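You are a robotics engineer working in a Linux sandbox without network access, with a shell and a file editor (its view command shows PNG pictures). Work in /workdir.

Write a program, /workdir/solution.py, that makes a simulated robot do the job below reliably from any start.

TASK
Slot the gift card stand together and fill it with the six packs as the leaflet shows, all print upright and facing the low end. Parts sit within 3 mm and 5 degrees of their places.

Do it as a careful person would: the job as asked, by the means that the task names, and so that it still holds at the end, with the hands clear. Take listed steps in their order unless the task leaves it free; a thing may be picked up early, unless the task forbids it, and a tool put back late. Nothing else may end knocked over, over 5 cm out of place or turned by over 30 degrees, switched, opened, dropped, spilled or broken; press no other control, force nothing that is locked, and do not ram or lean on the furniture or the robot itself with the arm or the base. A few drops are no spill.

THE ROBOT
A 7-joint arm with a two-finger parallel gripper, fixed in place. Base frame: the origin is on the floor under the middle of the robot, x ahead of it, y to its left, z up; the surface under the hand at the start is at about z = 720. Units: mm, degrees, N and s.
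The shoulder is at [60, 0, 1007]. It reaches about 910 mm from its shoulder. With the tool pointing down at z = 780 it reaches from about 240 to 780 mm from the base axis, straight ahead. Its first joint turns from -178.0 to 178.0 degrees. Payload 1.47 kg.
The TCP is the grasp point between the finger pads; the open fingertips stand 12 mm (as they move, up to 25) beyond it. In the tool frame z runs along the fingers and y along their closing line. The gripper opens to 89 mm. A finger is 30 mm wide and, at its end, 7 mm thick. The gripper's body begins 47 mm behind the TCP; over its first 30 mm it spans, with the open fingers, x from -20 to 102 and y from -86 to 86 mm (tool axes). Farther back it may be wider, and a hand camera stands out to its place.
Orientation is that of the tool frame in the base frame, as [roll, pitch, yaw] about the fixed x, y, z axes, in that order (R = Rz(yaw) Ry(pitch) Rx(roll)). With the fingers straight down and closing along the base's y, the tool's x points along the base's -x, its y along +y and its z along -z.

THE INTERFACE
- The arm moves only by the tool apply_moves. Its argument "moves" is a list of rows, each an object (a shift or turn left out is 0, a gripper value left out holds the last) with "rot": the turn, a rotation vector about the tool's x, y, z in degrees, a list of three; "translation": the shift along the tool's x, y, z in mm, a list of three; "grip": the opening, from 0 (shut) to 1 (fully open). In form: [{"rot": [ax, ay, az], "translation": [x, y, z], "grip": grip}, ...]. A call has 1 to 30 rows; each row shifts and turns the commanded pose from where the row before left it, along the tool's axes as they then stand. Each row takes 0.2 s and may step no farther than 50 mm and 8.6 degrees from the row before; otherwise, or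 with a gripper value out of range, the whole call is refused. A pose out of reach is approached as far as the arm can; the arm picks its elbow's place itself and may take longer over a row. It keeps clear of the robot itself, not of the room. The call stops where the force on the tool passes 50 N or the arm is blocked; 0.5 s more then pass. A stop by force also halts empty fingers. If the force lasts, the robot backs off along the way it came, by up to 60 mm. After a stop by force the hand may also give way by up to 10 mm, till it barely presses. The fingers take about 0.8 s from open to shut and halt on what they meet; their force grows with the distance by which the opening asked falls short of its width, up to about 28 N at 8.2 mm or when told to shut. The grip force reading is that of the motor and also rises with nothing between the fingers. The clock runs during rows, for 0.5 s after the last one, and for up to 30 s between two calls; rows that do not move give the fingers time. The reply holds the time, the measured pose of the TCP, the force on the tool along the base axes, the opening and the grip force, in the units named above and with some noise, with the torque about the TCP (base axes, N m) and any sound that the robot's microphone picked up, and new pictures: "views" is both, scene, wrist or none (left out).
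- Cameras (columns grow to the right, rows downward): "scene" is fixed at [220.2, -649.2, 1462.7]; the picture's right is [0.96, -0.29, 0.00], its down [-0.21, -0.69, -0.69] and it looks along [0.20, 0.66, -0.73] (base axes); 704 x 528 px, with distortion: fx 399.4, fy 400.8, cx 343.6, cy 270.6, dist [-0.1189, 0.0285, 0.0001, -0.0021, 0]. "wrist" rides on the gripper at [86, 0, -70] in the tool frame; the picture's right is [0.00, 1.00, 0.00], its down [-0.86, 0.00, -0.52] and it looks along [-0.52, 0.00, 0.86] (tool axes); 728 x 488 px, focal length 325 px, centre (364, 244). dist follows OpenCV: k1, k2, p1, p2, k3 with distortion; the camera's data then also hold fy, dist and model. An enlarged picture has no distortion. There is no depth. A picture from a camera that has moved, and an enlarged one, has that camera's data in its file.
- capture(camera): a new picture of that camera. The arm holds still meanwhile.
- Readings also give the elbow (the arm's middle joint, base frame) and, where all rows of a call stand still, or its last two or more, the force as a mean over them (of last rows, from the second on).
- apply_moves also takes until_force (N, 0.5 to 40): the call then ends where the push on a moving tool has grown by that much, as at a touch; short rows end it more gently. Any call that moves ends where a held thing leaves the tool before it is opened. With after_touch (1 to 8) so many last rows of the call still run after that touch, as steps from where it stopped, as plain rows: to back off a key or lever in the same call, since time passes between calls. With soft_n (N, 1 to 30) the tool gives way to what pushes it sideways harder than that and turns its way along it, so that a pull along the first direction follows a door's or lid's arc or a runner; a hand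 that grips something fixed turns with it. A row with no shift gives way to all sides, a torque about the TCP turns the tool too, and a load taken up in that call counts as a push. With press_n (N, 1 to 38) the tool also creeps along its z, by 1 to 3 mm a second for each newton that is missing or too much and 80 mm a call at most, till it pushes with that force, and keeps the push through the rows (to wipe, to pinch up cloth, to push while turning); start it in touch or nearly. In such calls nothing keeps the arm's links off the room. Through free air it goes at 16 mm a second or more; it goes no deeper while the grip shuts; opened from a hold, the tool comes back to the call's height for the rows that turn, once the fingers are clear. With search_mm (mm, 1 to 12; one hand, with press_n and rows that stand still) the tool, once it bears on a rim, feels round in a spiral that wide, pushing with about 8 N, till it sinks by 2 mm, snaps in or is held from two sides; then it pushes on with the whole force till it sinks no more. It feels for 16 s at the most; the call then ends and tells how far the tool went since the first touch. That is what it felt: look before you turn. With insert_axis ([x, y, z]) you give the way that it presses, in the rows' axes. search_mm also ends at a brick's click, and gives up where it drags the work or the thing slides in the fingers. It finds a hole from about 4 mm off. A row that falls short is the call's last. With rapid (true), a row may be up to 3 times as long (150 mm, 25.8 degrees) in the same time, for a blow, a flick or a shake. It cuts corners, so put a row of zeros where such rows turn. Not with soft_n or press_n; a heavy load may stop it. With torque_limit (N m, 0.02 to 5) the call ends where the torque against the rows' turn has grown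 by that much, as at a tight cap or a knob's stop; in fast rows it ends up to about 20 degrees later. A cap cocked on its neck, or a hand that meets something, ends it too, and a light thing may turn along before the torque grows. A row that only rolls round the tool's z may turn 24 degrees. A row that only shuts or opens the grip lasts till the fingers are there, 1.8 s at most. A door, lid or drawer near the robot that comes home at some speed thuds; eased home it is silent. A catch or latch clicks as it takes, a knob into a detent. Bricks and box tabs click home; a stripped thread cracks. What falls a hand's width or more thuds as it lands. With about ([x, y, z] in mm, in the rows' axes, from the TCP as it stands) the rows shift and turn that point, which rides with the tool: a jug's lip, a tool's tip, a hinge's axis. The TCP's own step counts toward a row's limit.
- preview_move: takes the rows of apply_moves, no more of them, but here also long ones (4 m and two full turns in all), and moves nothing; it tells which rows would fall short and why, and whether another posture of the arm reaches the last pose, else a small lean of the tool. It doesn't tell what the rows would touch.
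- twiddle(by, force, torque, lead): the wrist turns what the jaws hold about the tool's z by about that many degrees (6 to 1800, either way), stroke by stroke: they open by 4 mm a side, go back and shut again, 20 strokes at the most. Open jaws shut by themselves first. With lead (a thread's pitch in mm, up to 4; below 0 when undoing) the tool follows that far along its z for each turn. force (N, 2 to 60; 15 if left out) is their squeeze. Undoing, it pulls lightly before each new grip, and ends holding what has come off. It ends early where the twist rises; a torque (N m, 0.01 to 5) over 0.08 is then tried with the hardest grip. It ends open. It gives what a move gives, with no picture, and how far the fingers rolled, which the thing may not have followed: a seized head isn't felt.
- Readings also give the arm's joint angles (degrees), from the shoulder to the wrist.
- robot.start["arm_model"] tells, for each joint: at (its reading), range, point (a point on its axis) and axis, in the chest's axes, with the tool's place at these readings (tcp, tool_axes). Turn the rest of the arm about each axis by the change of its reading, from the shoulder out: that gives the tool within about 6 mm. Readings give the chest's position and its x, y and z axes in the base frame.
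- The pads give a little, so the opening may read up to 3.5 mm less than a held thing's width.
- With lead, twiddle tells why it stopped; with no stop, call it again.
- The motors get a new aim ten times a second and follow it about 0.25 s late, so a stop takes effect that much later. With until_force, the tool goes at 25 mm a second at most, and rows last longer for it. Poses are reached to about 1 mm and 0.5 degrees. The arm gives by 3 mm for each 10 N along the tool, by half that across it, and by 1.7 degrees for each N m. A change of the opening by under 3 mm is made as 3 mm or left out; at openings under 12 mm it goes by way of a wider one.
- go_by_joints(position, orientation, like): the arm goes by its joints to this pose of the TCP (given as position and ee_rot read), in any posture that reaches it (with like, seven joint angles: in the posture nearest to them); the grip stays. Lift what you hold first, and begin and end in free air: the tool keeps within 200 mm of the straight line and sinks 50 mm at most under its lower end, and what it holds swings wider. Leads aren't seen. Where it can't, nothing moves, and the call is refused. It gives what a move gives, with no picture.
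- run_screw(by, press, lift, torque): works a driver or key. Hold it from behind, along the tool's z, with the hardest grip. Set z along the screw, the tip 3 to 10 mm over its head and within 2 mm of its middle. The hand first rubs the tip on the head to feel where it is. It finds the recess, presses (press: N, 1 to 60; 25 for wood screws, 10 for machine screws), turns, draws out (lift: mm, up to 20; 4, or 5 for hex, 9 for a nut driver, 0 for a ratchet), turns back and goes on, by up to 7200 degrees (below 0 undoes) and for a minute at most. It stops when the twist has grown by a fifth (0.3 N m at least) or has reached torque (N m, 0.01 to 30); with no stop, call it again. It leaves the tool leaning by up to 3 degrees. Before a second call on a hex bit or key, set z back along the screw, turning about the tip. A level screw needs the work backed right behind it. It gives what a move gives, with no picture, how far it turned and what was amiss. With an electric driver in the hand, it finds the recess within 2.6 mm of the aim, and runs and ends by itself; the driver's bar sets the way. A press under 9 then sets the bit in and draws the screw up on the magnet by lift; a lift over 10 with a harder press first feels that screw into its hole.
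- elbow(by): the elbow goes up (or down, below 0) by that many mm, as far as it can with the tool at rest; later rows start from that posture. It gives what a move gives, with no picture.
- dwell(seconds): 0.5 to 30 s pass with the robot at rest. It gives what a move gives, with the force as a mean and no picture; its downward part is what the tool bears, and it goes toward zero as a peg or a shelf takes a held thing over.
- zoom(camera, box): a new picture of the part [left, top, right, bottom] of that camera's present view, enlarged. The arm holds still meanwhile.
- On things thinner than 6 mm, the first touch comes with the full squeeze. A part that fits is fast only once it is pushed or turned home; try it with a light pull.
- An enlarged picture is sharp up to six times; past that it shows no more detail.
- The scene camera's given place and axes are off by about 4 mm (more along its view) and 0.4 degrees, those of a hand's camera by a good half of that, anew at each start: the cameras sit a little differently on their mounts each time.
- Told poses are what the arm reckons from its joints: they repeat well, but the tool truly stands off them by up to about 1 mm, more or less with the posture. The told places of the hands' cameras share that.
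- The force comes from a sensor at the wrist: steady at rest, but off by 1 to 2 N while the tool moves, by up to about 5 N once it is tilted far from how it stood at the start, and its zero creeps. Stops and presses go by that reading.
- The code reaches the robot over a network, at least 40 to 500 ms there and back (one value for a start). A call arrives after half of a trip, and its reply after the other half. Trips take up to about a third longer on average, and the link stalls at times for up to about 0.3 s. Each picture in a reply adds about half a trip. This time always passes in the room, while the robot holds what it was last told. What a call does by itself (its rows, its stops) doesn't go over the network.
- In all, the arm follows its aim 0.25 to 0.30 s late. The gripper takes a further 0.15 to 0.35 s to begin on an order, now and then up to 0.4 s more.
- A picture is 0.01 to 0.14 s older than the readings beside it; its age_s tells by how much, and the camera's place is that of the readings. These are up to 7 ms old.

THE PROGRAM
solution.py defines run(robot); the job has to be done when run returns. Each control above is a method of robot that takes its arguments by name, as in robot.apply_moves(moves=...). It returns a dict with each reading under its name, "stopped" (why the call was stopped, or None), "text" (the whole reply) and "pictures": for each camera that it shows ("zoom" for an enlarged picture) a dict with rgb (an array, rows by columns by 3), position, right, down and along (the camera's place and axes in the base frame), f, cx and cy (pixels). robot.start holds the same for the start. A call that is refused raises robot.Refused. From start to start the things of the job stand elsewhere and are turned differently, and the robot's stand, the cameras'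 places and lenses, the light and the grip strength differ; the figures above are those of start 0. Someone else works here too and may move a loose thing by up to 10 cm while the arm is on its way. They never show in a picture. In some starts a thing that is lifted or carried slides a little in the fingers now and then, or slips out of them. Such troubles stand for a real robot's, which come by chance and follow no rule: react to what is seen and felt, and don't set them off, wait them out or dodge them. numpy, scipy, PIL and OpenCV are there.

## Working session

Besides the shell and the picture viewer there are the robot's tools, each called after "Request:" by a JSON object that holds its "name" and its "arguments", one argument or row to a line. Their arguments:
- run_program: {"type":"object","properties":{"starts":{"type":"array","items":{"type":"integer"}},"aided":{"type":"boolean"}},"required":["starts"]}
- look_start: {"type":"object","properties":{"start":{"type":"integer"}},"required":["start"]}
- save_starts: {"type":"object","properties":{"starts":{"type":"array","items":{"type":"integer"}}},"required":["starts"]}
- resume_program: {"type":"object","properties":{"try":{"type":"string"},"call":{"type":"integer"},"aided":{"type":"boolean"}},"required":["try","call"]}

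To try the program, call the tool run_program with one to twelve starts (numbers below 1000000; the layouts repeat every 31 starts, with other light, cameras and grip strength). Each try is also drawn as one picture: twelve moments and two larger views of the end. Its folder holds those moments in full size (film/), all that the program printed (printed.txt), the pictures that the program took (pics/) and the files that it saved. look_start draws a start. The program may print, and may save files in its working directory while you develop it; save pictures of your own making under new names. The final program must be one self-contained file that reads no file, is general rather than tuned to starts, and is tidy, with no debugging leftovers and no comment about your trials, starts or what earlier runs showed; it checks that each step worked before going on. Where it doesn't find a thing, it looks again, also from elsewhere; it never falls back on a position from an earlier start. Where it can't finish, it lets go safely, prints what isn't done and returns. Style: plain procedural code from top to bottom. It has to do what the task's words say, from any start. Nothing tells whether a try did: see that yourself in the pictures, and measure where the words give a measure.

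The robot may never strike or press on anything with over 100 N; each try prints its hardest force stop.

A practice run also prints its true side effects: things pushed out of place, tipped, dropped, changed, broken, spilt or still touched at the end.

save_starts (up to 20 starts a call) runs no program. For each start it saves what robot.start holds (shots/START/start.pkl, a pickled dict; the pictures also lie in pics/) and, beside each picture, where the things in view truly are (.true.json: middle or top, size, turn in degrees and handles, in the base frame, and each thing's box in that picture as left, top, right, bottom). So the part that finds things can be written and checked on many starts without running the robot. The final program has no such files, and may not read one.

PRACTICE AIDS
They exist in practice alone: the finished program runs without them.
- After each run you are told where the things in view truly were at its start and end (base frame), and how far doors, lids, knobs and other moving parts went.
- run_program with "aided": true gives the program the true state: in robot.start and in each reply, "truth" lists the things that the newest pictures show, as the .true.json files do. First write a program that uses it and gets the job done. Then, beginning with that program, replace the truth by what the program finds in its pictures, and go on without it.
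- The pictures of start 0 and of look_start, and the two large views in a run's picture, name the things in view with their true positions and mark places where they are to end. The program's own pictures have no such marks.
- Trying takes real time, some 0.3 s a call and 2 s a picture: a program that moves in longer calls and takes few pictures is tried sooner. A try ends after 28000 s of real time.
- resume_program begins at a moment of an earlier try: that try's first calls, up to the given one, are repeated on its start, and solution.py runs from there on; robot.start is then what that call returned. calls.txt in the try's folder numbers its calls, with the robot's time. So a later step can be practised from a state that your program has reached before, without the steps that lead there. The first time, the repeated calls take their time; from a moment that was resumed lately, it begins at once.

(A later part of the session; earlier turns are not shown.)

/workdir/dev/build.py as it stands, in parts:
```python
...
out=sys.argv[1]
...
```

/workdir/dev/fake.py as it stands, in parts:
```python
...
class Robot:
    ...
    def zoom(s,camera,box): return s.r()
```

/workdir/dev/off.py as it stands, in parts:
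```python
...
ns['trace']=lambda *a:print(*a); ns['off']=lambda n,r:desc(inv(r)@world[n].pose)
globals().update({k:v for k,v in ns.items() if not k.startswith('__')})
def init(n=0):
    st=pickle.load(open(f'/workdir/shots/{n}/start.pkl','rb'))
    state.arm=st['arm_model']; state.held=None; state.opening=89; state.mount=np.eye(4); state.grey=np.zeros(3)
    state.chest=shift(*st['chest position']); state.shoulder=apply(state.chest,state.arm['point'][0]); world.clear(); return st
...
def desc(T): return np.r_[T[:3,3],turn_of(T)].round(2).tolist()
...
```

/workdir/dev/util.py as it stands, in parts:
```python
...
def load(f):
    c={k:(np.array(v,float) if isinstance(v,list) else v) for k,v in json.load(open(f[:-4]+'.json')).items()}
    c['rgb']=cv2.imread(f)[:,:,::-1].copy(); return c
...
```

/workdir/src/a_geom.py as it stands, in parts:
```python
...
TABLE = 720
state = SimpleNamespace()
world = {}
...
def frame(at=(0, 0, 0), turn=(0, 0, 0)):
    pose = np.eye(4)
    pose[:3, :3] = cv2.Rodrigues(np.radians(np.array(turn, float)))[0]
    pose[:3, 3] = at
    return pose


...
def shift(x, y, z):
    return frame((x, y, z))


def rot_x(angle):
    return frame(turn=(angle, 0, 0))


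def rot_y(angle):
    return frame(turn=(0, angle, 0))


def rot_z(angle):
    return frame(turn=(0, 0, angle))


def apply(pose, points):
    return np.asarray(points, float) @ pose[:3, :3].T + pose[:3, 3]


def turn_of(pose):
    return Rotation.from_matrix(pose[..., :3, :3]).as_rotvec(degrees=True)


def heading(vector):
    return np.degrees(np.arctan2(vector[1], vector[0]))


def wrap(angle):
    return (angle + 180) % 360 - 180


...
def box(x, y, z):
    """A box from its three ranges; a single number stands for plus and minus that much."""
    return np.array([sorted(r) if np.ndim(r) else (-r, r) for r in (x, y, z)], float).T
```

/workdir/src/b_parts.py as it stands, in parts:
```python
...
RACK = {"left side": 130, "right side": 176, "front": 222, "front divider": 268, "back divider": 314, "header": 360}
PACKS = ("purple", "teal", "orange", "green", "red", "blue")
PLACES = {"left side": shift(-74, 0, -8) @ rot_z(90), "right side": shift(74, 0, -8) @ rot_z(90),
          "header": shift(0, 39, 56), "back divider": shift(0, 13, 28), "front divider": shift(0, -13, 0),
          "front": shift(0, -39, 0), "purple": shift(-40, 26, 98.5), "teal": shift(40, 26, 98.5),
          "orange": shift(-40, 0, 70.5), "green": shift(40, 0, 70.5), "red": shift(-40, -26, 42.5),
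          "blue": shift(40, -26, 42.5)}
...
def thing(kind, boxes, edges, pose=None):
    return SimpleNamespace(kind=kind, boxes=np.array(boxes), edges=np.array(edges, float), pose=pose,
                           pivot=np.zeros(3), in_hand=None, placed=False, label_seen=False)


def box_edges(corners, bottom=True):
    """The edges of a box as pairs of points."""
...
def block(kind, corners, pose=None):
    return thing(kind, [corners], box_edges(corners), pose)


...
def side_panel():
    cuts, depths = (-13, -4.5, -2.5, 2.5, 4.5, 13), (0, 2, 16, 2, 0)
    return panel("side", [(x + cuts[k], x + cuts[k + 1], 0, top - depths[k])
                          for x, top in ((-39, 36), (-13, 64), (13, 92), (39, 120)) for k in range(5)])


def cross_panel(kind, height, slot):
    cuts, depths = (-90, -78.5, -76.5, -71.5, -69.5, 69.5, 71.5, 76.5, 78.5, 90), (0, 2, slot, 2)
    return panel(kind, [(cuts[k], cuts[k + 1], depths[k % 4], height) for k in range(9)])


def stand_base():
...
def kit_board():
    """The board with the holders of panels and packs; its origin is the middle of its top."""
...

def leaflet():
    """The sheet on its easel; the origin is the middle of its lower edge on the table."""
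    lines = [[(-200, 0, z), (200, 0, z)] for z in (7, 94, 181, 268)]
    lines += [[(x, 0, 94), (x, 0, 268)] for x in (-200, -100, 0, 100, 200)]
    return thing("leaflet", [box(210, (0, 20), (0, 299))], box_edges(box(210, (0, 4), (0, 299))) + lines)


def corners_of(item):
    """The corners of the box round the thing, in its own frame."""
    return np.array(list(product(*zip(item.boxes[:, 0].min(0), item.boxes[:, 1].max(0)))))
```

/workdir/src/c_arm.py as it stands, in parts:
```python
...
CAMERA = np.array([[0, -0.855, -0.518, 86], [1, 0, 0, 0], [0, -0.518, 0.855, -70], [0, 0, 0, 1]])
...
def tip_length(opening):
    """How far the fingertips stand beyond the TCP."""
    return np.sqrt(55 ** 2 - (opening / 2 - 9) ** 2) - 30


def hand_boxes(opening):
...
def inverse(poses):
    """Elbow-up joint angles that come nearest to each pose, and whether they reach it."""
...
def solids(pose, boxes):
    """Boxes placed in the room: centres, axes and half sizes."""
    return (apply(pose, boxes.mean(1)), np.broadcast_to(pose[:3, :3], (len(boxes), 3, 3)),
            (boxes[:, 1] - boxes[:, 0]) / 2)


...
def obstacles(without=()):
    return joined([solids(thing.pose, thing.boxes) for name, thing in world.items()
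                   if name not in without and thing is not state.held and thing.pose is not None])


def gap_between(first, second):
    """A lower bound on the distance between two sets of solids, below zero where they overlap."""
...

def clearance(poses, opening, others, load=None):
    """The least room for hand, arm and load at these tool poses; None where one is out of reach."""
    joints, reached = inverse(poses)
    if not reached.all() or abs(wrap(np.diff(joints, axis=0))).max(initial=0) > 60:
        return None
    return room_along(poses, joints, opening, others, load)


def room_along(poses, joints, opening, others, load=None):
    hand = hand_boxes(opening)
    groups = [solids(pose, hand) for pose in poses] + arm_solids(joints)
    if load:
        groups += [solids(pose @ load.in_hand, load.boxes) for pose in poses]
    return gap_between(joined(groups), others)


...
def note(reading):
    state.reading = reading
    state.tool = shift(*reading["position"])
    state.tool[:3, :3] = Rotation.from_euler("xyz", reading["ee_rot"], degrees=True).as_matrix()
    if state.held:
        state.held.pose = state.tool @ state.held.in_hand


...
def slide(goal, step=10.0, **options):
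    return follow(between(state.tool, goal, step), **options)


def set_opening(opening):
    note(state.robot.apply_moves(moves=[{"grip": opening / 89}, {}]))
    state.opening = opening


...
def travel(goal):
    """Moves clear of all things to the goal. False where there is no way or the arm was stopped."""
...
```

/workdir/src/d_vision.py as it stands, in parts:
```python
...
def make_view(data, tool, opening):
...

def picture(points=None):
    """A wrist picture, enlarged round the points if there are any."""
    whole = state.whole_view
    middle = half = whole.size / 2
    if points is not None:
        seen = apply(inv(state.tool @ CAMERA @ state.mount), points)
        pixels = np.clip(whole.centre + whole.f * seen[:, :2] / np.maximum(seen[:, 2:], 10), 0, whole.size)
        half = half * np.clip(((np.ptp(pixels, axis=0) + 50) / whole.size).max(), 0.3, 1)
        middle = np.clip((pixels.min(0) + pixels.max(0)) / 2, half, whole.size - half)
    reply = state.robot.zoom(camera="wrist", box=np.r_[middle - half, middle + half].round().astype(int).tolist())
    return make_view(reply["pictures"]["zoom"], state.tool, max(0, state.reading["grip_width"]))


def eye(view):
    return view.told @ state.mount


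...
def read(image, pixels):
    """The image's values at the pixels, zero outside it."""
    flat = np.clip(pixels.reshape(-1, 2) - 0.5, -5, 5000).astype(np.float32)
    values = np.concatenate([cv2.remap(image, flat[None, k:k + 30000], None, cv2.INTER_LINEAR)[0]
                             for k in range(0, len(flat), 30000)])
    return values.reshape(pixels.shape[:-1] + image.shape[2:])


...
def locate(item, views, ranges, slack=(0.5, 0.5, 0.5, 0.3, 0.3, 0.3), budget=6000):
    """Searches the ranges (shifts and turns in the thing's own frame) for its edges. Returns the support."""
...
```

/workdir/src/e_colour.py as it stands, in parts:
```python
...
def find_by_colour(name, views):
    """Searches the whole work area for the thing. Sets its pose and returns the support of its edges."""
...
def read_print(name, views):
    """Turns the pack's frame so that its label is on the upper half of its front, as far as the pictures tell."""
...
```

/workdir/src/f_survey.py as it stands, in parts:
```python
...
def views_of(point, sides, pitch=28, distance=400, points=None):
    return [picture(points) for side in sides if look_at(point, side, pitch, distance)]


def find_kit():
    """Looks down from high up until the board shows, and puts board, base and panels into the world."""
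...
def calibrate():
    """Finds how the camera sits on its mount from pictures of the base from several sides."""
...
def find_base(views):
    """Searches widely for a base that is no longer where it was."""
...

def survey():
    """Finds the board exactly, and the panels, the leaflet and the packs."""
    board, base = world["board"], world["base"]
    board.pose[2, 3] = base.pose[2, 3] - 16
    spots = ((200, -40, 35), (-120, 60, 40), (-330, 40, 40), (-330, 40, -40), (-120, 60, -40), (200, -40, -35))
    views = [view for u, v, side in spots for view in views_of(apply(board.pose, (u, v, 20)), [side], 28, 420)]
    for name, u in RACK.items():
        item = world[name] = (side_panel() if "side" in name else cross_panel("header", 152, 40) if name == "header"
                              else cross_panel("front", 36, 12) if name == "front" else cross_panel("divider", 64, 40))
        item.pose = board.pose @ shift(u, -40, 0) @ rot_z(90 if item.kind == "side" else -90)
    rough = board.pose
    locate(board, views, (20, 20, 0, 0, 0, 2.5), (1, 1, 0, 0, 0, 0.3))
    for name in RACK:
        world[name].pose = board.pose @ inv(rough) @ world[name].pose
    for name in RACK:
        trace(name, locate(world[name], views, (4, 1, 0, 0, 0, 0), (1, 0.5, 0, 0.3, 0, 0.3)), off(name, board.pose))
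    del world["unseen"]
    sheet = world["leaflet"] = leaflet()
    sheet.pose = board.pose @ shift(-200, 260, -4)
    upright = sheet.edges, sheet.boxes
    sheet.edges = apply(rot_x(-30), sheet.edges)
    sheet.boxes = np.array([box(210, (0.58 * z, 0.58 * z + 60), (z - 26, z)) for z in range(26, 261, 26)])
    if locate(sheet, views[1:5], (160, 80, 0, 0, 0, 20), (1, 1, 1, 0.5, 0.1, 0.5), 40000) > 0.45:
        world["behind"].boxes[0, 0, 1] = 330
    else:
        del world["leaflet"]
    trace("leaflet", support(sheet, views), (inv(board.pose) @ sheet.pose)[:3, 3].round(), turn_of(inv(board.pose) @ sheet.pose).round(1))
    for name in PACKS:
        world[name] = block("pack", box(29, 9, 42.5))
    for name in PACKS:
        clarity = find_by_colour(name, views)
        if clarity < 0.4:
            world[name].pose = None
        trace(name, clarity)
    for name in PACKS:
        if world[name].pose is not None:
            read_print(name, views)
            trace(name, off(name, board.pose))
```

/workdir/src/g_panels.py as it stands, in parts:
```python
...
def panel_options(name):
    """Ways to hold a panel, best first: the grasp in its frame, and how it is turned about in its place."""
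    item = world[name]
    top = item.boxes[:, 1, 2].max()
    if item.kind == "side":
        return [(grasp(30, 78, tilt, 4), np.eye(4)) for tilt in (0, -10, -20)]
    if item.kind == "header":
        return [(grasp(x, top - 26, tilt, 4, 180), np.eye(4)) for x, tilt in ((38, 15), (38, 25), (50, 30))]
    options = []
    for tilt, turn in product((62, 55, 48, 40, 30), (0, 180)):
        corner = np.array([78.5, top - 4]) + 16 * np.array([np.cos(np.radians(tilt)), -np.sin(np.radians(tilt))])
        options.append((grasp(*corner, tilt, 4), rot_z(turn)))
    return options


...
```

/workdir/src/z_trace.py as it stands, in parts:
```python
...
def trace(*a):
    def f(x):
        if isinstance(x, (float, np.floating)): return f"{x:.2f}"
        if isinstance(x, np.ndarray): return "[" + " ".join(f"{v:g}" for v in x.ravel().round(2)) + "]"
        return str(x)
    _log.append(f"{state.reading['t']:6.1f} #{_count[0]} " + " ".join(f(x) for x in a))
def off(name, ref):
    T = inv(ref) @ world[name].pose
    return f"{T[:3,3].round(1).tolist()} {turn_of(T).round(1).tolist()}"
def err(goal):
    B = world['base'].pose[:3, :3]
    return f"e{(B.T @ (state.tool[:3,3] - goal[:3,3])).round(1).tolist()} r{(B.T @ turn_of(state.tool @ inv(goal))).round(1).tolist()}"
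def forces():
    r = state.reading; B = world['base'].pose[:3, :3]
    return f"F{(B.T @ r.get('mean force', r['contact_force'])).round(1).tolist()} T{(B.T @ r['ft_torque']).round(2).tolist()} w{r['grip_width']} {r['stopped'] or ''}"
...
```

```bash
cd /workdir; cp src/g_panels.py dev/g_panels_old.py; git init -q 2>/dev/null; python3 - <<'E'
s=open('src/d_vision.py').read()
old=s[s.index('def picture(points=None):'):s.index('def eye(view):')]
new='''def enlarged(middle, half):
    reply = state.robot.zoom(camera="wrist", box=np.r_[middle - half, middle + half].round().astype(int).tolist())
    return make_view(reply["pictures"]["zoom"], state.tool, max(0, state.reading["grip_width"]))


def picture(points=None):
    """A wrist picture, enlarged round the points if there are any."""
    whole = state.whole_view
    middle = half = whole.size / 2
    if points is not None:
        seen = apply(inv(state.tool @ CAMERA @ state.mount), points)
        pixels = np.clip(whole.centre + whole.f * seen[:, :2] / np.maximum(seen[:, 2:], 10), 0, whole.size)
        half = half * np.clip(((np.ptp(pixels, axis=0) + 50) / whole.size).max(), 0.3, 1)
        middle = np.clip((pixels.min(0) + pixels.max(0)) / 2, half, whole.size - half)
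    return enlarged(middle, half)


'''
s=s.replace(old,new)
open('src/d_vision.py','w').write(s)

s=open('src/b_parts.py').read()
old=s[s.index('def leaflet():'):s.index('def corners_of')]
new='''def leaflet():
    """The sheet that leans on its easel; the origin is the middle of its lower edge on the table."""
    lines = [[(-200, 0, z), (200, 0, z)] for z in (7, 94, 181, 268)]
    lines += [[(x, 0, 94), (x, 0, 268)] for x in (-200, -100, 0, 100, 200)]
    boxes = [box(210, (0.58 * z - 15, 0.58 * z + 60), (z - 26, z)) for z in range(26, 261, 26)]
    return thing("leaflet", boxes, apply(rot_x(-30), box_edges(box(210, (0, 4), (0, 299))) + lines))


'''
s=s.replace(old,new.replace('0.58 * z - 15','0.58 * z'))
s=s.replace('''PACKS = ("purple"''','''PANELS = ("left side", "right side", "header", "back divider", "front divider", "front")
PACKS = ("purple"''')
open('src/b_parts.py','w').write(s)

s=open('src/f_survey.py').read()
s=s.replace('''    upright = sheet.edges, sheet.boxes
    sheet.edges = apply(rot_x(-30), sheet.edges)
    sheet.boxes = np.array([box(210, (0.58 * z, 0.58 * z + 60), (z - 26, z)) for z in range(26, 261, 26)])
''','')
s=s.replace('''def survey():
    """Finds the board exactly, and the panels, the leaflet and the packs."""
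    board, base = world["board"], world["base"]
    board.pose[2, 3] = base.pose[2, 3] - 16
    spots = ((200, -40, 35), (-120, 60, 40), (-330, 40, 40), (-330, 40, -40), (-120, 60, -40), (200, -40, -35))
    views = [view for u, v, side in spots for view in views_of(apply(board.pose, (u, v, 20)), [side], 28, 420)]
''','''def overview():
    """Pictures of the whole board and the table round it."""
    spots = ((200, -40, 35), (-120, 60, 40), (-330, 40, 40), (-330, 40, -40), (-120, 60, -40), (200, -40, -35))
    return [view for u, v, side in spots for view in views_of(apply(world["board"].pose, (u, v, 20)), [side], 28, 420)]


def survey():
    """Finds the board exactly, and the panels, the leaflet and the packs."""
    board, base = world["board"], world["base"]
    board.pose[2, 3] = base.pose[2, 3] - 16
    views = overview()
''')
s=s.replace('''        trace(name, locate(world[name], views, (4, 1, 0, 0, 0, 0), (1, 0.5, 0, 0.3, 0, 0.3)), off(name, board.pose))
''','''        clarity = locate(world[name], views, (4, 1, 0, 0, 0, 0), (1, 0.5, 0, 0.3, 0, 0.3))
        trace(name, clarity, off(name, board.pose))
''')
s=s.replace('''        trace(name, clarity)
    for name in PACKS:
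        if world[name].pose is not None:
            read_print(name, views)
            trace(name, off(name, board.pose))
''','''        trace(name, clarity)
    for name in PACKS:
        if world[name].pose is not None:
            read_print(name, views)
            trace(name, off(name, board.pose))
''')
open('src/f_survey.py','w').write(s)
E
rm src/g_panels.py src/h_run.py
cat > src/g_track.py <<'E'
# ---------------------------------------------------------------- keeping track

def place_of(name):
    """Where the part belongs; a plain panel may stand there either way round."""
    item, place = world[name], world["base"].pose @ PLACES[name]
    plain = item.kind in ("divider", "front") and item.pose is not None
    return place @ rot_z(180) if plain and item.pose[:3, 0] @ place[:3, 0] < 0 else place


def in_place(name):
    if world[name].pose is None or world[name] is state.held:
        return False
    error = inv(place_of(name)) @ world[name].pose
    middle = corners_of(world[name]).mean(0)
    return norm(apply(error, middle) - middle) < 3 and norm(turn_of(error)) < 4


def check_base(views):
    """Measures the base again and carries the parts that stand in it along. False where it is not seen."""
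    base = world["base"]
    before = base.pose
    clarity = locate(base, views, (3, 3, 0, 0, 0, 1), (1, 1, 0.3, 0.02, 0.02, 0.3))
    trace("  base", clarity, moved(before, base.pose))
    if clarity < 0.5:
        base.pose = before
        if not find_base(views):
            return False
        trace("  BASE MOVED", moved(before, base.pose))
    for item in world.values():
        if item.placed:
            item.pose = base.pose @ inv(before) @ item.pose
    return True


def refind_base():
    """Looks for the base from farther off."""
    centre = apply(world["base"].pose, (0, 0, 30))
    return any(check_base(views_of(centre, sides, 30, 400)) for sides in ((0, 45), (-45, 90)))


def refind(name):
    """Looks for a part that is not where it was taken to be: first near by, then all over."""
    item = world[name]
    item.placed = item.label_seen = False
    views = []
    if item.pose is not None:
        spot = np.r_[item.pose[:2, 3], TABLE + 40]
        item.pose = None
        world["unseen"] = block("room", box(170, 170, (0, 130)), shift(*spot))
        views = views_of(spot, (-50, 0, 50), 28, 380)
        del world["unseen"]
    clarity = find_by_colour(name, views) if views else 0
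    if clarity < 0.5:
        item.pose = None
        views += overview()
        clarity = find_by_colour(name, views)
    trace("  refind", name, clarity, item.pose is not None and off(name, world["board"].pose))
    if clarity < 0.35:
        item.pose = None
    elif item.kind == "pack":
        read_print(name, views)
    return item.pose is not None


def check_stand(names):
    """Looks at the stand from the front and measures the named parts that were put into it."""
    base = world["base"]
    centre = apply(base.pose, (0, 0, 70))
    facing = wrap(heading(base.pose[:2, 1]) - heading(centre - state.shoulder))
    sides = sorted((facing - 35, facing + 35), key=lambda side: -side * state.reading["joint angles"][6])
    views = views_of(centre, sides, 45, 290, apply(base.pose, list(product((-100, 100), (-70, 70), (-16, 180)))))
    if not views or not (check_base(views) or refind_base()):
        return
    for name in names:
        item = world[name]
        if item.placed:
            item.pose = place_of(name)
            ranges = {"side": (2, 1, 0, 10, 0, 0), "pack": (2, 2, 3, 6, 0, 0)}.get(item.kind, (1, 0, 6, 0, 3, 0))
            clarity = locate(item, views, ranges)
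            trace("  placed", name, clarity, off(name, place_of(name)))
            if clarity < 0.4:
                refind(name)
                item.placed = in_place(name)


def check_hold(views):
    """Measures how the held thing sits in the fingers. False where it is gone."""
    item = state.held
    if state.reading["grip_width"] < state.opening - 3.6:
        return False
    across = abs(item.in_hand[1, :3]) > 0.7
    before = item.pose
    clarity = locate(item, views, np.r_[6 * ~across, 7 * across], np.r_[0.4 * across, 0.3 * ~across])
    if clarity < 0.5:
        item.pose = before
        clarity = locate(item, views, np.r_[16 * ~across, 25 * across], np.r_[0.4 * across, 0.3 * ~across], 30000)
    trace("  hold", clarity, moved(before @ shift(*item.pivot), item.pose @ shift(*item.pivot)))
    if clarity < 0.35:
        item.pose = before
    item.in_hand = inv(state.tool) @ item.pose
    return True


def hand_views():
    """The whole picture and, since a held panel shows only its edge, the middle strip enlarged."""
    size = state.whole_view.size
    strips = [] if state.held.kind == "pack" else [enlarged(size * (0.5, row), size / 4) for row in (0.25, 0.75)]
    return [picture()] + strips


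E
cat > src/h_plan.py <<'E'
# ---------------------------------------------------------------- choosing holds

def grasp(x, z, tilt, width, camera_turn=0):
    """A hold with the fingertips at x, z that leans towards +x by tilt; across a pack's width, +x is its front."""
    pose = shift(x, 0, z) @ rot_y(180 + tilt) @ rot_z(camera_turn) @ shift(0, 0, -tip_length(width))
    return SimpleNamespace(pose=rot_z(-90) @ pose if width == 58 else pose, width=width)


def cos(angle):
    return np.cos(np.radians(angle))


def sin(angle):
    return np.sin(np.radians(angle))


def final_holds(name):
    """Holds that leave room for the hand in the stand, best first."""
    item = world[name]
    top = item.boxes[:, 1, 2].max()
    if item.kind == "pack":
        return [grasp(16 * cos(tilt) - 7, top - 24, tilt, 58, 180) for tilt in (20, 28, 12, 36, 45, 4)]
    if item.kind == "side":
        return [grasp(30, 78, tilt, 4) for tilt in (0, -10, -20)]
    if item.kind == "divider":
        holds = [grasp(78.5 + 16 * cos(tilt), top - 4 - 16 * sin(tilt), tilt, 4) for tilt in (62, 55, 48, 40, 30)]
    else:
        depth = 26 if item.kind == "header" else 16
        holds = [grasp(x, top - depth, tilt, 4, 180) for x, tilt in ((38, 15), (38, 25), (45, 30))]
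    return holds + [SimpleNamespace(pose=rot_z(180) @ hold.pose, width=4) for hold in holds]


def other_holds(name):
    """Holds from all round a pack, across its width and across its thickness."""
    holds = []
    for tilt, camera_turn in product(range(-165, 181, 15), (180, 0)):
        x, z = np.clip([1.5 * sin(tilt), 1.5 * cos(tilt)], -1, 1)
        holds += [grasp(np.sign(x) * (16 * abs(cos(tilt)) - 7) * (abs(x) > 0.5), 19 * z + along, tilt, 58, camera_turn)
                  for along in ((0, 22, -22) if abs(z) < 0.1 else (0,))]
        holds.append(grasp(12 * x, 19 * z, tilt, 18, camera_turn))
    return holds


def entry(name):
    """How far above its place a part is clear of what it goes into."""
    return {"side": 14, "header": 64, "divider": 64, "front": 36, "pack": 44}[world[name].kind]


def waiting_pose(name, goal):
    """Where a part waits before it goes in: above its place and towards the low end."""
    away = -16 * world["base"].pose[:3, 1] * (world[name].kind not in ("side", "header"))
    return shift(*away) @ raised(goal, entry(name) + 14)


def backed(pose, distance):
    return pose @ shift(0, 0, -distance)


def raised(pose, height):
    return shift(0, 0, height) @ pose


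def room_to_hold(pose, hold, others):
    """The room that the hand has to come, take a thing at this pose and lift it, or to leave it there."""
    tool = pose @ hold.pose
    if tool[2, 2] > -cos(66):
        return -np.inf
    poses = [backed(tool, 55), backed(tool, 25), tool, raised(tool, 35)]
    return min(clearance(poses, hold.width + 16, others),
               gap_between(solids(tool, hand_boxes(hold.width)), others))


def room_to_fit(name, goal, hold, others):
    tool = goal @ hold.pose
    return clearance([waiting_pose(name, tool), raised(tool, entry(name)), tool, backed(tool, 45)], hold.width + 10, others)


def plan_fit(name, pose, others):
    """The hold and the goal that take the part from this pose straight into its place, or None."""
    place = world["base"].pose @ PLACES[name]
    goals = [place, place @ rot_z(180)] if world[name].kind in ("divider", "front") else [place]
    for margin, hold, goal in product((3, 0.8), final_holds(name), goals):
        if room_to_hold(pose, hold, others) > margin and room_to_fit(name, goal, hold, others) > 0.8:
            return hold, goal
    return None


def free_spots(name):
    """Places on the board with room round them, the handiest first."""
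    board = world["board"].pose
    others = obstacles([name])
    standing = obstacles([name, "board"])
    spots = []
    for u, v in product(range(-320, 321, 20), range(-100, 101, 20)):
        pose = board @ shift(u, v, 0)
        if abs(u) > 170 and gap_between(solids(pose, box(46, 46, (2, 90))[None]), others) > 0.5:
            room = gap_between(solids(pose, box(70, 70, (2, 90))[None]), standing)
            reach = norm(pose[:2, 3] - state.shoulder[:2])
            spots.append((abs(reach - 470) + 0.1 * norm(pose[:2, 3] - world[name].pose[:2, 3]) - 4 * room, pose))
    chosen = []
    for _, pose in sorted(spots, key=lambda spot: spot[0]):
        if all(norm(pose[:3, 3] - other[:3, 3]) > 70 for other in chosen):
            chosen.append(pose)
    return chosen[:5]


def plan_rest(name, others):
    """A hold and a resting pose that bring a pack nearer to standing upright in the open, or None."""
    item = world[name]
    rooms = [(room_to_hold(item.pose, hold, others), hold) for hold in other_holds(name)]
    holds = [hold for room, hold in sorted(rooms, key=lambda entry: 4 * (item.pose @ entry[1].pose)[2, 2]
                                           - min(entry[0], 6)) if room > 0.8]
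    upright, face_up, face_down = shift(0, 0, 42.5), shift(0, 0, 9) @ rot_x(-90), shift(0, 0, 9) @ rot_x(90)
    spots = free_spots(name) if holds else []
    for rest, then_fit in ((upright, True), (face_up, True), (face_up, False), (face_down, False)):
        for spot, yaw in product(spots, (0, 45, -45, 90, -90, 135, -135, 180)):
            goal = spot @ rot_z(yaw) @ rest
            hold = next((hold for hold in holds if room_to_hold(goal, hold, others) > 1), None)
            if hold and (not then_fit or plan_fit(name, goal, others)):
                return hold, goal
    return None


E
cat > src/i_move.py <<'E'
# ---------------------------------------------------------------- taking and placing

def take_hold(item, width):
    """Closes on the thing; from then on it moves with the tool. False where the fingers found something else."""
    set_opening(max(0, width - 7))
    state.opening = width
    trace("  gripped", state.reading["grip_width"], state.reading["gripper_force"])
    if not width - 3.6 < state.reading["grip_width"] < width + 2.5:
        return False
    in_hand = inv(state.tool) @ item.pose
    closing = in_hand[1, :3] * (abs(in_hand[1, :3]) == abs(in_hand[1, :3]).max())
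    square = np.cross(in_hand[:3, :3] @ closing / norm(closing), (0, 1, 0))
    pads = np.array([0, 0, tip_length(width) - 12])
    item.in_hand = shift(*pads) @ frame(turn=np.degrees(square)) @ shift(*-pads) @ in_hand
    item.in_hand[1, 3] -= apply(item.in_hand, corners_of(item).mean(0))[1]
    item.pivot = apply(inv(item.in_hand), pads)
    item.pose = state.tool @ item.in_hand
    item.placed = False
    state.held = item
    return True


def let_go():
    """Opens a little and draws the fingers out."""
    if state.held:
        state.held.pivot = np.zeros(3)
    state.held = None
    set_opening(min(89, state.opening + 10))
    trace("  released", forces())
    slide(backed(state.tool, 45), 5)


def pick(name, hold):
    """Takes the part and lifts it. False where it was not there or is turned otherwise than planned."""
    item = world[name]
    height = entry(name) + 12 if item.placed else 35
    set_opening(hold.width + (16 if in_place(name) or not item.placed else 30))
    if not travel(backed(item.pose @ hold.pose, 55)):
        return False
    before = item.pose
    views = [picture()]
    ranges = (5, 5, 3, 3, 3, 4) if item.kind == "pack" else (1.5, 2.5, 0, 2, 0, 1)
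    clarity = locate(item, views, ranges, (0.7, 0.7, 0.3, 0.3, 0.1, 0.3))
    trace("  standoff", clarity, moved(before, item.pose))
    if clarity < 0.5:
        item.pose = before
        slide(backed(state.tool, 40))
        refind(name)
        return False
    if item.kind == "pack":
        read_print(name, views)
    if norm(turn_of(inv(before) @ item.pose)) > 45:
        return False
    goal = (place_of(name) if item.placed and item.kind == "side" else item.pose) @ hold.pose
    slide(backed(goal, 40))
    if not slide(goal, 3, until_force=5) or not take_hold(item, hold.width):
        trace("  PICK FAILED", err(goal), forces())
        let_go()
        refind(name)
        return False
    item.taken_from = item.pose
    slide(raised(state.tool, height), 5)
    return True


def set_down(goal):
    """Stands the held thing at the goal and lets go."""
    item = state.held
    if not travel(raised(goal, 30) @ inv(item.in_hand)) or not check_hold(hand_views()):
        return False
    slide(raised(goal, 16) @ inv(item.in_hand), 5, until_force=4)
    slide(raised(goal, -1) @ inv(item.in_hand), 1.5, until_force=4)
    trace("  set down", err(goal @ inv(item.in_hand)), forces())
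    let_go()
    return True


def come_over_stand(name, local):
    """Brings the held part to its waiting pose, after a look from above the stand's top."""
    item, base = state.held, world["base"]
    for _ in range(3):
        waiting = waiting_pose(name, base.pose @ local)
        top = max(apply(part.pose, corners_of(part))[:, 2].max() for part in world.values() if part.placed or part is base)
        rise = top + 12 - apply(waiting, corners_of(item))[:, 2].min()
        if not any(travel(raised(waiting, max(0, height)) @ inv(item.in_hand)) for height in (rise, rise / 2, 0)):
            return False
        views, before = [picture()], base.pose
        if not check_hold(views) or not (check_base(views) or refind_base()):
            return False
        if norm(base.pose[:3, 3] - before[:3, 3]) < 8:
            return travel(waiting_pose(name, base.pose @ local) @ inv(item.in_hand))
    return False


def insert(name, goal):
    """Lowers the held part into its place and lets go."""
    item, base = state.held, world["base"]
    local = inv(base.pose) @ goal
    if not come_over_stand(name, local):
        return False
    ahead = -1.2 if item.kind == "divider" else 0

    def tool_at(height, x=0, y=0):
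        return base.pose @ shift(x, y, height) @ local @ inv(item.in_hand)

    for x, y in ((0, 0), (0, 0), (1.5, -1), (-1.5, -1), (0, 1.5)):
        views = hand_views()
        if not check_hold(views) or not check_base(views[:1]):
            return False
        slide(tool_at(entry(name) + 12, x, y + ahead), 5, until_force=6)
        slide(tool_at(entry(name) + 2, x, y + ahead), 5, until_force=6)
        trace("  hover", err(tool_at(entry(name) + 2, x, y + ahead)), forces())
        if not ahead or slide(tool_at(23, x, y + ahead), 2.2, until_force=6):
            slide(tool_at(0.3), 2.3, until_force=6)
        trace("  down", err(tool_at(0)), forces())
        if not check_hold([picture()]):
            return False
        above = (apply(item.pose, corners_of(item)) - apply(base.pose @ local, corners_of(item)))[:, 2].max()
        trace("  above", above)
        if above < (4 if item.kind == "side" else 9):
            let_go()
            item.placed = True
            return True
        slide(raised(state.tool, entry(name) + 14 - item.pose[2, 3] + (base.pose @ local)[2, 3]), 3)
    return False


def recover(name):
    """Frees the hand after a failed carry: puts the part back, or looks for it where it has slipped out."""
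    item = world[name]
    if state.reading["grip_width"] > state.opening - 3.6 and set_down(item.taken_from):
        return
    trace("  LOST", name, forces())
    let_go()
    refind(name)


def carry(name, plan, put):
    hold, goal = plan
    if not pick(name, hold):
        return False
    if put(goal):
        return True
    recover(name)
    return False


E
cat > src/j_run.py <<'E'
# ---------------------------------------------------------------- the job

def move_aside(name):
    plan = plan_rest(name, obstacles([name]))
    trace("  rest", name, plan and held_as(world[name].pose, plan[0]), plan and moved(world["board"].pose, plan[1]))
    return bool(plan) and (carry(name, plan, set_down) or True)


def clear_way(name):
    """Moves the nearest loose pack that keeps the part from being fitted or moved."""
    item = world[name]
    loose = [other for other in PACKS if other != name and not world[other].placed and world[other].pose is not None]
    loose.sort(key=lambda other: min(norm(world[other].pose[:3, 3] - pose[:3, 3]) for pose in (item.pose, place_of(name))))
    return any(move_aside(other) for other in loose[:3])


def fit(name):
    """Works on one part until it is seen in its place."""
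    item = world[name]
    for _ in range(8):
        if item.pose is None and not refind(name):
            continue
        if in_place(name):
            item.placed = True
            return True
        plan = plan_fit(name, item.pose, obstacles([name]))
        trace("PART", name, plan and held_as(item.pose, plan[0]))
        if plan:
            if carry(name, plan, lambda goal: insert(name, goal)):
                check_stand(PANELS[:2] if item.kind == "side" else [name])
        elif not (item.kind == "pack" and move_aside(name) or clear_way(name)):
            return False
    return in_place(name)


def run(robot):
    state.robot, state.arm, state.held, state.opening = robot, robot.start["arm_model"], None, 89
    state.chest = shift(*robot.start["chest position"])
    state.shoulder = apply(state.chest, state.arm["point"][0])
    state.mount, state.grey = np.eye(4), np.zeros(3, np.float32)
    world.clear()
    note(robot.start)
    state.whole_view = make_view(robot.start["pictures"]["wrist"], state.tool, 89)
    if not (find_kit() and calibrate()):
        print("Not done: the stand's base was not found.")
        return
    survey()
    for name in PANELS + PACKS:
        if not fit(name):
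            break
    check_stand(PANELS + PACKS)
    missing = [name for name in PANELS + PACKS if not in_place(name)]
    print("Not in place: " + ", ".join(missing) if missing else "The stand is built and filled.")


E
python3 - <<'E'
s=open('/workdir/src/c_arm.py').read()
s=s.replace('''    """The least room for hand, arm and load at these tool poses; None where one is out of reach."""''','''    """The least room for hand and arm at these tool poses; there is none where one is out of reach."""''')
s=s.replace("def clearance(poses, opening, others, load=None):","def clearance(poses, opening, others):")
s=s.replace('''        return None
    return room_along(poses, joints, opening, others, load)
''','''        return -np.inf
    return room_along(poses, joints, opening, others)
''')
open('/workdir/src/c_arm.py','w').write(s)
s=open('/workdir/src/b_parts.py').read()
s=s.replace("in_hand=None, placed=False,","in_hand=None, taken_from=None, placed=False,")
open('/workdir/src/b_parts.py','w').write(s)
s=open('/workdir/src/z_trace.py').read()
s=s.replace("def err(goal):",'''def moved(a, b):
    T = inv(a) @ b
    return f"{T[:3,3].round(1).tolist()} {turn_of(T).round(1).tolist()}"
def held_as(pose, hold):
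    t = pose @ hold.pose
    return f"w{hold.width} z{hold.pose[:3,2].round(2).tolist()} cam{hold.pose[:3,0].round(1).tolist()} plumb{np.degrees(np.arccos(-t[2,2])):.0f}"
def err(goal):''')
open('/workdir/src/z_trace.py','w').write(s)
s=open('/workdir/dev/off.py').read()
s=s.replace("globals().update(","exec('import pickle'+open('/workdir/src/z_trace.py').read().split('_count = [0]')[0].split('import pickle')[1].replace('def trace','def _trace'),ns)\nglobals().update(")
open('/workdir/dev/off.py','w').write(s)
E
rm -rf .git; bash dev/mk.sh; cat dev/survey2.py | head -40; cat dev/f2.py | head -50
```

```text
1373 solution.py
import pickle,json,numpy as np,cv2
for s in range(34):
    d=pickle.load(open(f'shots/{s}/start.pkl','rb'))
    th={}
    for c in ('scene','wrist'):
        for t in json.load(open(f'shots/{s}/pics/000_{c}.true.json'))['things']:
            th[(t['name'],tuple(t['centre']))]=t
    T=list(th.values())
    side=[t for t in T if t['name']=='stepped side panel']
    hd=[t for t in T if t['name'].startswith('tall')][0]
    yaw=side[0]['yaw']; a=np.radians(yaw)
    u=np.array([np.cos(a),np.sin(a)]); v=np.array([-u[1],u[0]])
    o=np.array(side[0]['centre'][:2])-130*u+40*v
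    print('S',s,'jig',o.round(),yaw, 'r',np.hypot(*o).round(), end=' | ')
    for t in T:
        r=np.array(t['centre'][:2])-o
        if t['name'].startswith('gift'): print(f"({r@u:.0f},{r@v:.0f},{t['centre'][2]:.0f} y{(t['yaw']-yaw+180)%360-180:.0f} t{t['tilt']})",end=' ')
    print()
    print('      ',[(t['name'][:3],round((np.array(t['centre'][:2])-o)@u),round((np.array(t['centre'][:2])-o)@v),round(t['yaw']-yaw)%360) for t in T if not t['name'].startswith('gift')]) if s<4 or s>30 else 0
names=set()
for s in range(34):
    for c in ('scene','wrist'):
        for t in json.load(open(f'shots/{s}/pics/000_{c}.true.json'))['things']: names.add((t['name'],tuple(t['size']),tuple(t.keys())))
for n in names: print(n)
ims=[cv2.resize(pickle.load(open(f'shots/{s}/start.pkl','rb'))['pictures']['scene']['rgb'][:,:,::-1],(440,330),interpolation=cv2.INTER_AREA) for s in range(32)]
for k in range(2):
    cv2.imwrite(f'dev/m{k}.png',np.vstack([np.hstack(ims[16*k+4*i:16*k+4*i+4]) for i in range(4)]))
from efit import *
m=np.array([-3.08,-1.9,-6.05,0.19,0.41,0.25])
P='../runs/006_start0/pics/'
a=ortho(fix(load(P+'041_zoom.png'),m),[470,-303,729],[1,0,0],[0,0,1],(-60,60),(-5,130),7)
b=ortho(fix(load(P+'055_zoom.png'),m),[470,-441,729],[1,0,0],[0,0,1],(-100,100),(-5,70),6)
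c=ortho(fix(load(P+'041_zoom.png'),m),[470,-395,729],[1,0,0],[0,0,1],(-100,100),(-5,42),6)
d=ortho(fix(load(P+'058_zoom.png'),m),[470,-533,729],[1,0,0],[0,0,1],(-100,100),(-5,50),6)
r=np.vstack([b,c,d]); a=np.vstack([a,np.zeros((r.shape[0]-a.shape[0],a.shape[1],3),np.uint8)])
cv2.imwrite('a.png',np.hstack([a,r]))
a=ortho(fix(load('../runs/004_start0/pics/000_wrist.png'),m),[510,-175,737],[0,-1,0],[1,0,0],(-400,100),(-170,170),3.5,20)
b=ortho(fix(load(P+'051_zoom.png'),m),[510,-175,745],[0,-1,0],[1,0,0],(150,300),(-140,50),5,10)
r=np.zeros((max(a.shape[0],b.shape[0]),a.shape[1]+b.shape[1],3),np.uint8); r[:a.shape[0],:a.shape[1]]=a; r[:b.shape[0],a.shape[1]:]=b
cv2.imwrite('b.png',r)
```

```bash
cd /workdir; cat > dev/plan.py <<'E'
from off import *
import sys
def layout(s,flip=0):
    init(s); th={}
    for c in ('scene','wrist'):
        for t in json.load(open(f'/workdir/shots/{s}/pics/000_{c}.true.json'))['things']: th[(t['name'],tuple(t['centre']))]=t
    T=list(th.values())
    hd=[t for t in T if t['name'].startswith('tall')][0]; yaw=[t for t in T if t['name']=='stepped side panel'][0]['yaw']
    B=shift(*hd['centre'][:2],729)@rot_z(yaw)@shift(-360,40,0)
    world['table']=block('room',box(2000,2000,(620,720)),np.eye(4))
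    world['board']=kit_board(); world['board'].pose=B
    world['base']=stand_base(); world['base'].pose=B@shift(0,0,16)
    world['behind']=block('room',box(700,(330,700),(0,270)),B)
    for name,u in RACK.items():
        item=world[name]=(side_panel() if "side" in name else cross_panel("header", 152, 40) if name == "header" else cross_panel("front", 36, 12) if name == "front" else cross_panel("divider", 64, 40))
        item.pose=B@shift(u,-40,0)@rot_z(90 if item.kind=='side' else -90)
    lf=[t for t in T if 'leaflet' in t['name']]
    if lf:
        world['leaflet']=leaflet(); world['leaflet'].pose=shift(*lf[0]['centre'][:2],725)@rot_z(lf[0]['yaw'] if abs(wrap(lf[0]['yaw']-yaw))<30 else yaw)@shift(0,-75,0)
    P=[t for t in T if t['name'].startswith('gift')]
    for name,t in zip(PACKS,P):
        rest=np.eye(4) if t['tilt']<45 else rot_x(90 if flip&2 else -90)
        world[name]=block('pack',box(29,9,42.5),shift(*t['centre'])@rot_z(t['yaw']+180*(flip&1))@rest)
    return [n for n in PACKS if n in world],P
if __name__=='__main__':
  for s in map(int,sys.argv[2:]):
    t0=time.time(); packs,P=layout(s,int(sys.argv[1])); out=[]
    for name in list(PANELS)+packs:
        item=world[name]; o=name[0]+name.split()[-1][0]+':' if name in PANELS else f"\n    {name} {desc(inv(world['board'].pose)@item.pose)[:3]} up{item.pose[2,2]:.0f}:"
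        for k in range(4):
            p=plan_fit(name,item.pose,obstacles([name]))
            if p:
                t=item.pose@p[0].pose; o+=f"F{np.degrees(np.arccos(-p[0].pose[2,2])):.0f}{'b' if p[0].pose[0,2]>0.01 and item.kind!='pack' else ''}{'t' if (inv(world['base'].pose@PLACES[name])@p[1])[0,0]<0 else ''}"; item.pose=p[1]; item.placed=True; break
            p=plan_rest(name,obstacles([name])) if item.kind=='pack' else None
            if not p: o+='FAIL'; item.pose=world['base'].pose@PLACES[name]; item.placed=True; break
            item.pose=p[1]; L=inv(world['board'].pose)@p[1]; o+=f"R(w{p[0].width} {L[0,3]:.0f},{L[1,3]:.0f},up{L[2,2]:.0f}) "
        out.append(o)
    print(s,f'{time.time()-t0:.0f}s',' '.join(out))
E
cd dev; (python3 plan.py 0 0 1 2 3 4 5 6 7 > p0.txt 2>&1 &) ; python3 plan.py 0 8 9 10 13 14 15 23 29 > p1.txt 2>&1; sleep 5; cat p0.txt p1.txt | cut -c1-150
```

```text
8 2s ls:F0 rs:F0 hh:F15 bd:F62t fd:F62 ff:FAIL 
    purple [-330.0, 148.0, 42.0] up1:F12 
    teal [20.0, 124.0, 42.0] up1:R(w58 -180,40,up1) F12 
    orange [-286.0, -104.0, 42.0] up1:R(w58 -180,40,up1) F12 
    green [-291.0, 64.0, 42.0] up1:F20 
    red [-202.0, -43.0, 42.0] up1:F12 
    blue [-169.0, 139.0, 42.0] up1:F20
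9 2s ls:F0 rs:F0 hh:F15 bd:F62t fd:F40 ff:FAIL 
    purple [-84.06, 206.07, 0.0] up0:FAIL 
    teal [-138.51, 13.03, 42.0] up1:R(w58 -180,-20,up1) F12 
    orange [-69.21, -126.97, 42.0] up1:F20 
    green [-160.43, 125.46, 42.0] up1:R(w58 -180,-20,up1) F12 
    red [-246.7, -136.17, 42.0] up1:F12 
    blue [-386.7, 101.42, 33.0] up1:F20
10 3s ls:F0 rs:F0 hh:FAIL bd:F62t fd:F48t ff:FAIL 
    purple [-154.07, 14.45, 42.0] up1:F20 
    teal [-83.36, 117.68, 42.0] up1:R(w58 -180,20,up1) F12 
    orange [-233.97, -124.85, 42.0] up1:F20 
    green [-361.25, 119.81, 42.0] up1:R(w58 -180,20,up1) F12 
    red [-180.94, -90.2, 42.0] up1:F20 
    blue [-218.41, 149.5, 42.0] up1:R(w58 -180,-100,up1) F12
13 2s ls:F0 rs:F0 hh:F15 bd:F62 fd:F62 ff:FAIL 
    purple [-210.0, 204.0, 33.0] up1:F20 
    teal [20.0, 105.0, 42.0] up1:R(w18 -180,60,up1) F12 
    orange [-149.0, -57.0, 42.0] up1:F20 
    green [-383.0, 166.0, 33.0] up1:R(w58 -180,20,up1) F12 
    red [-301.0, -136.0, 42.0] up1:F12 
    blue [-105.0, 196.0, 33.0] up1:F12
14 4s ls:F0 rs:F0 hh:F15 bd:F62t fd:F55 ff:FAIL 
    purple [-229.02, 189.81, 33.0] up1:R(w58 -180,-40,up1) F12 
    teal [-142.05, 128.29, 42.0] up1:F20 
    orange [-173.16, -137.58, 42.0] up1:F12 
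    green [-200.03, 49.1, 42.0] up1:F20 
    red [-24.67, -131.92, 42.0] up1:F12 
    blue [-328.72, 204.66, 0.0] up0:R(w58 -180,-40,up0) R(w58 -180,-40,up1) F20
15 2s ls:F0 rs:F0 hh:F15 bd:F62t fd:F62 ff:FAIL 
    purple [-75.0, 126.0, 42.0] up1:R(w18 -180,20,up1) F12 
    teal [-16.0, 148.0, 42.0] up1:F20 
    orange [-284.0, -51.0, 42.0] up1:F20 
    green [-225.0, 198.0, 0.0] up0:R(w58 -180,20,up0) F45 
    red [3.0, -91.0, 42.0] up1:F12 
    blue [-366.0, 25.0, 42.0] up1:F20
23 2s ls:F0 rs:F0 hh:F15 bd:F62t fd:F55 ff:FAIL 
    purple [-173.87, 113.44, 42.0] up1:R(w58 -180,80,up1) F20 
    teal [-143.46, -25.86, 42.0] up1:F20 
    orange [-209.22, -104.35, 42.0] up1:F12 
    green [-63.56, 107.79, 42.0] up1:R(w18 -180,-20,up1) F12 
    red [-131.44, -126.97, 42.0] up1:F12 
    blue [-284.17, 82.33, 42.0] up1:F4
29 2s ls:F0 rs:F0 hh:F15 bd:F62t fd:F48t ff:FAIL 
    purple [-188.71, 12.33, 42.0] up1:R(w58 -180,20,up1) F12 
    teal [-163.26, 194.76, 33.0] up1:R(w58 -180,20,up1) F12 
    orange [-326.6, -100.1, 42.0] up1:F20 
    green [-288.42, 97.89, 42.0] up1:F12 
    red [-180.94, -47.78, 42.0] up1:F12 
    blue [-185.89, 94.35, 42.0] up1:F12
```

```bash
cd /workdir; python3 - <<'E'
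s=open('src/h_plan.py').read()
old=s[s.index('    if item.kind == "divider":\n        holds'):s.index('    return holds + [SimpleNamespace')]
new='''    if item.kind == "header":
        holds = [grasp(x, top - 26, tilt, 4, 180) for x, tilt in ((38, 15), (38, 25), (50, 35), (60, 48), (62, 60))]
    else:
        holds = [grasp(78.5 + 16 * cos(tilt), top - 4 - 16 * sin(tilt), tilt, 4) for tilt in (62, 55, 48, 40, 30)]
'''
open('src/h_plan.py','w').write(s.replace(old,new))
E
cd dev; grep -v "^    " p0.txt; grep -i -E "fail|up0" p0.txt | grep "^   "; cat > q.py <<'E'
from plan import *
packs,P=layout(9); print(P[0]); B=world['board'].pose
print(desc(inv(B)@world['leaflet'].pose), norm(world['purple'].pose[:2,3]-state.shoulder[:2]))
it=world['purple']; o=obstacles(['purple'])
for h in other_holds('purple'):
    t=it.pose@h.pose
    if t[2,2]<-cos(66):
        j,r=inverse([backed(t,55),t,raised(t,35)])
        print(ns['held_as'](it.pose,h),r,j[1].round(),[ (n,round(gap_between(solids(t,hand_boxes(h.width+16)),solids(w.pose,w.boxes)))) for n,w in world.items() if w is not it and gap_between(solids(t,hand_boxes(h.width+16)),solids(w.pose,w.boxes))<1])
E
python3 q.py
```

```text
0 3s ls:F0 rs:F0 hh:F15 bd:F62t fd:F62 ff:FAIL 
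1 14s ls:F0 rs:F0 hh:F15 bd:F62 fd:F62 ff:FAIL 
2 1s ls:F0 rs:F0 hh:F15 bd:F62 fd:F62 ff:FAIL 
3 1s ls:F0 rs:F0 hh:F15 bd:F62 fd:F62 ff:FAIL 
4 1s ls:F0 rs:F0 hh:F15 bd:F62 fd:F62 ff:FAIL 
5 1s ls:F0 rs:F0 hh:F15 bd:F62 fd:F62 ff:FAIL 
6 3s ls:F0 rs:F0 hh:F15 bd:F62t fd:F48t ff:FAIL 
7 1s ls:F0 rs:F0 hh:F15 bd:F62 fd:F62 ff:FAIL 
    green [-13.0, 193.0, 5.0] up0:R(w58 260,60,up0) F45 
    teal [-428.42, -2.52, 0.0] up0:R(w58 180,60,up0) R(w58 180,60,up0) R(w58 180,60,up0) R(w58 180,60,up0)  
    purple [-249.53, 194.76, 5.0] up0:R(w58 180,60,up0) R(w58 180,60,up1) F20 
    blue [-425.6, -18.08, 0.0] up0:R(w58 -180,-100,up1) F20
    blue [-286.0, 210.0, 0.0] up0:R(w58 -180,0,up1) F12
{'name': 'gift card pack', 'centre': [641.0, 513.0, 729.0], 'size': [58.0, 18.0, 85.0], 'yaw': 137.0, 'tilt': 90, 'foot_top_z': [720.0, 738.0], 'box': [343, 373, 396, 404]}Traceback (most recent call last):
  File "/workdir/dev/q.py", line 3, in <module>
    print(desc(inv(B)@world['leaflet'].pose), norm(world['purple'].pose[:2,3]-state.shoulder[:2]))
                      ~~~~~^^^^^^^^^^^
KeyError: 'leaflet'
```

```bash
cd /workdir/dev; sed -i "s/^print(desc(inv(B)@world\['leaflet'\].pose), /print(/" q.py; python3 q.py | cut -c1-170
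```

```text
{'name': 'gift card pack', 'centre': [641.0, 513.0, 729.0], 'size': [58.0, 18.0, 85.0], 'yaw': 137.0, 'tilt': 90, 'foot_top_z': [720.0, 738.0], 'box': [343, 373, 396, 404
775.0589784009989
w58 z[-0.0, 0.5, -0.87] cam[0.0, -0.9, -0.5] plumb60 [ True  True  True] [  41.   55.    0.   82.  163.   18. -167.] [('base', -23), ('teal', -10), ('green', -28)]
w58 z[-0.0, 0.5, -0.87] cam[-0.0, 0.9, 0.5] plumb60 [ True  True  True] [ 41.  55.   0.  82. 163.  18.  13.] [('table', -39), ('board', -14), ('base', -25), ('teal', -8),
w58 z[-0.0, 0.71, -0.71] cam[0.0, -0.7, -0.7] plumb45 [False False False] [  40.   54.    0.   85.  121.   15. -126.] [('base', -2), ('green', -27)]
w58 z[-0.0, 0.71, -0.71] cam[-0.0, 0.7, 0.7] plumb45 [False False False] [ 40.  54.   0.  85. 121.  15.  54.] [('table', -6), ('board', -15), ('base', -31), ('green', -27
w58 z[-0.0, 0.87, -0.5] cam[0.0, -0.5, -0.9] plumb30 [False False  True] [ 41.  57.   0.  79.  11.  15. -16.] [('green', -8)]
w58 z[-0.0, 0.87, -0.5] cam[-0.0, 0.5, 0.9] plumb30 [False False  True] [ 41.  57.   0.  79.  11.  15. 164.] [('base', -5), ('green', -8)]
w58 z[-0.0, 0.97, -0.26] cam[0.0, -0.3, -1.0] plumb15 [ True  True  True] [41. 67.  0. 53.  2. 45. -7.] []
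w58 z[-0.0, 0.97, -0.26] cam[-0.0, 0.3, 1.0] plumb15 [ True False False] [ 41.  67.   0.  53.   2.  45. 173.] []
w58 z[-0.0, 1.0, -0.0] cam[0.0, -0.0, -1.0] plumb0 [False False False] [41. 75.  0. 36. -0. 66. -6.] []
w58 z[-0.0, 1.0, -0.0] cam[0.0, -0.0, -1.0] plumb0 [False False False] [41. 74.  0. 36. -0. 67. -6.] []
w58 z[-0.0, 1.0, -0.0] cam[0.0, -0.0, -1.0] plumb0 [False False False] [42. 75.  0. 36. -0. 65. -5.] [('behind', -11)]
w58 z[-0.0, 1.0, -0.0] cam[-0.0, 0.0, 1.0] plumb0 [False False False] [ 41.  75.   0.  36.  -0.  66. 174.] []
w58 z[-0.0, 1.0, -0.0] cam[-0.0, 0.0, 1.0] plumb0 [False False False] [ 41.  74.   0.  36.  -0.  67. 174.] []
w58 z[-0.0, 1.0, -0.0] cam[-0.0, 0.0, 1.0] plumb0 [False False False] [ 42.  75.   0.  36.  -0.  65. 175.] []
w58 z[-0.0, 0.97, 0.26] cam[0.0, 0.3, -1.0] plumb15 [False False False] [42. 73.  0. 36. -1. 77. -5.] [('behind', -24)]
w58 z[-0.0, 0.97, 0.26] cam[0.0, -0.3, 1.0] plumb15 [False False False] [ 42.  73.   0.  36.  -1.  77. 175.] [('behind', 0)]
w58 z[-0.0, 0.87, 0.5] cam[0.0, 0.5, -0.9] plumb30 [False False False] [42. 73.  0. 36. -3. 87. -4.] [('behind', -81)]
w58 z[-0.0, 0.87, 0.5] cam[0.0, -0.5, 0.9] plumb30 [False False False] [ 42.  73.   0.  36.  -3.  87. 176.] [('behind', -81)]
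w58 z[-0.0, 0.71, 0.71] cam[0.0, 0.7, -0.7] plumb45 [False False False] [43. 73.  0. 36. -4. 97. -5.] [('table', -6), ('behind', -146)]
w58 z[-0.0, 0.71, 0.71] cam[0.0, -0.7, 0.7] plumb45 [False False False] [ 43.  73.   0.  36.  -4.  97. 175.] [('behind', -147)]
w58 z[-0.0, 0.5, 0.87] cam[0.0, 0.9, -0.5] plumb60 [False False False] [ 43.  74.   0.  36.  -5. 107.  -5.] [('table', -39), ('behind', -188)]
w58 z[-0.0, 0.5, 0.87] cam[0.0, -0.9, 0.5] plumb60 [False False False] [ 43.  74.   0.  36.  -5. 107. 175.] [('behind', -188)]
```

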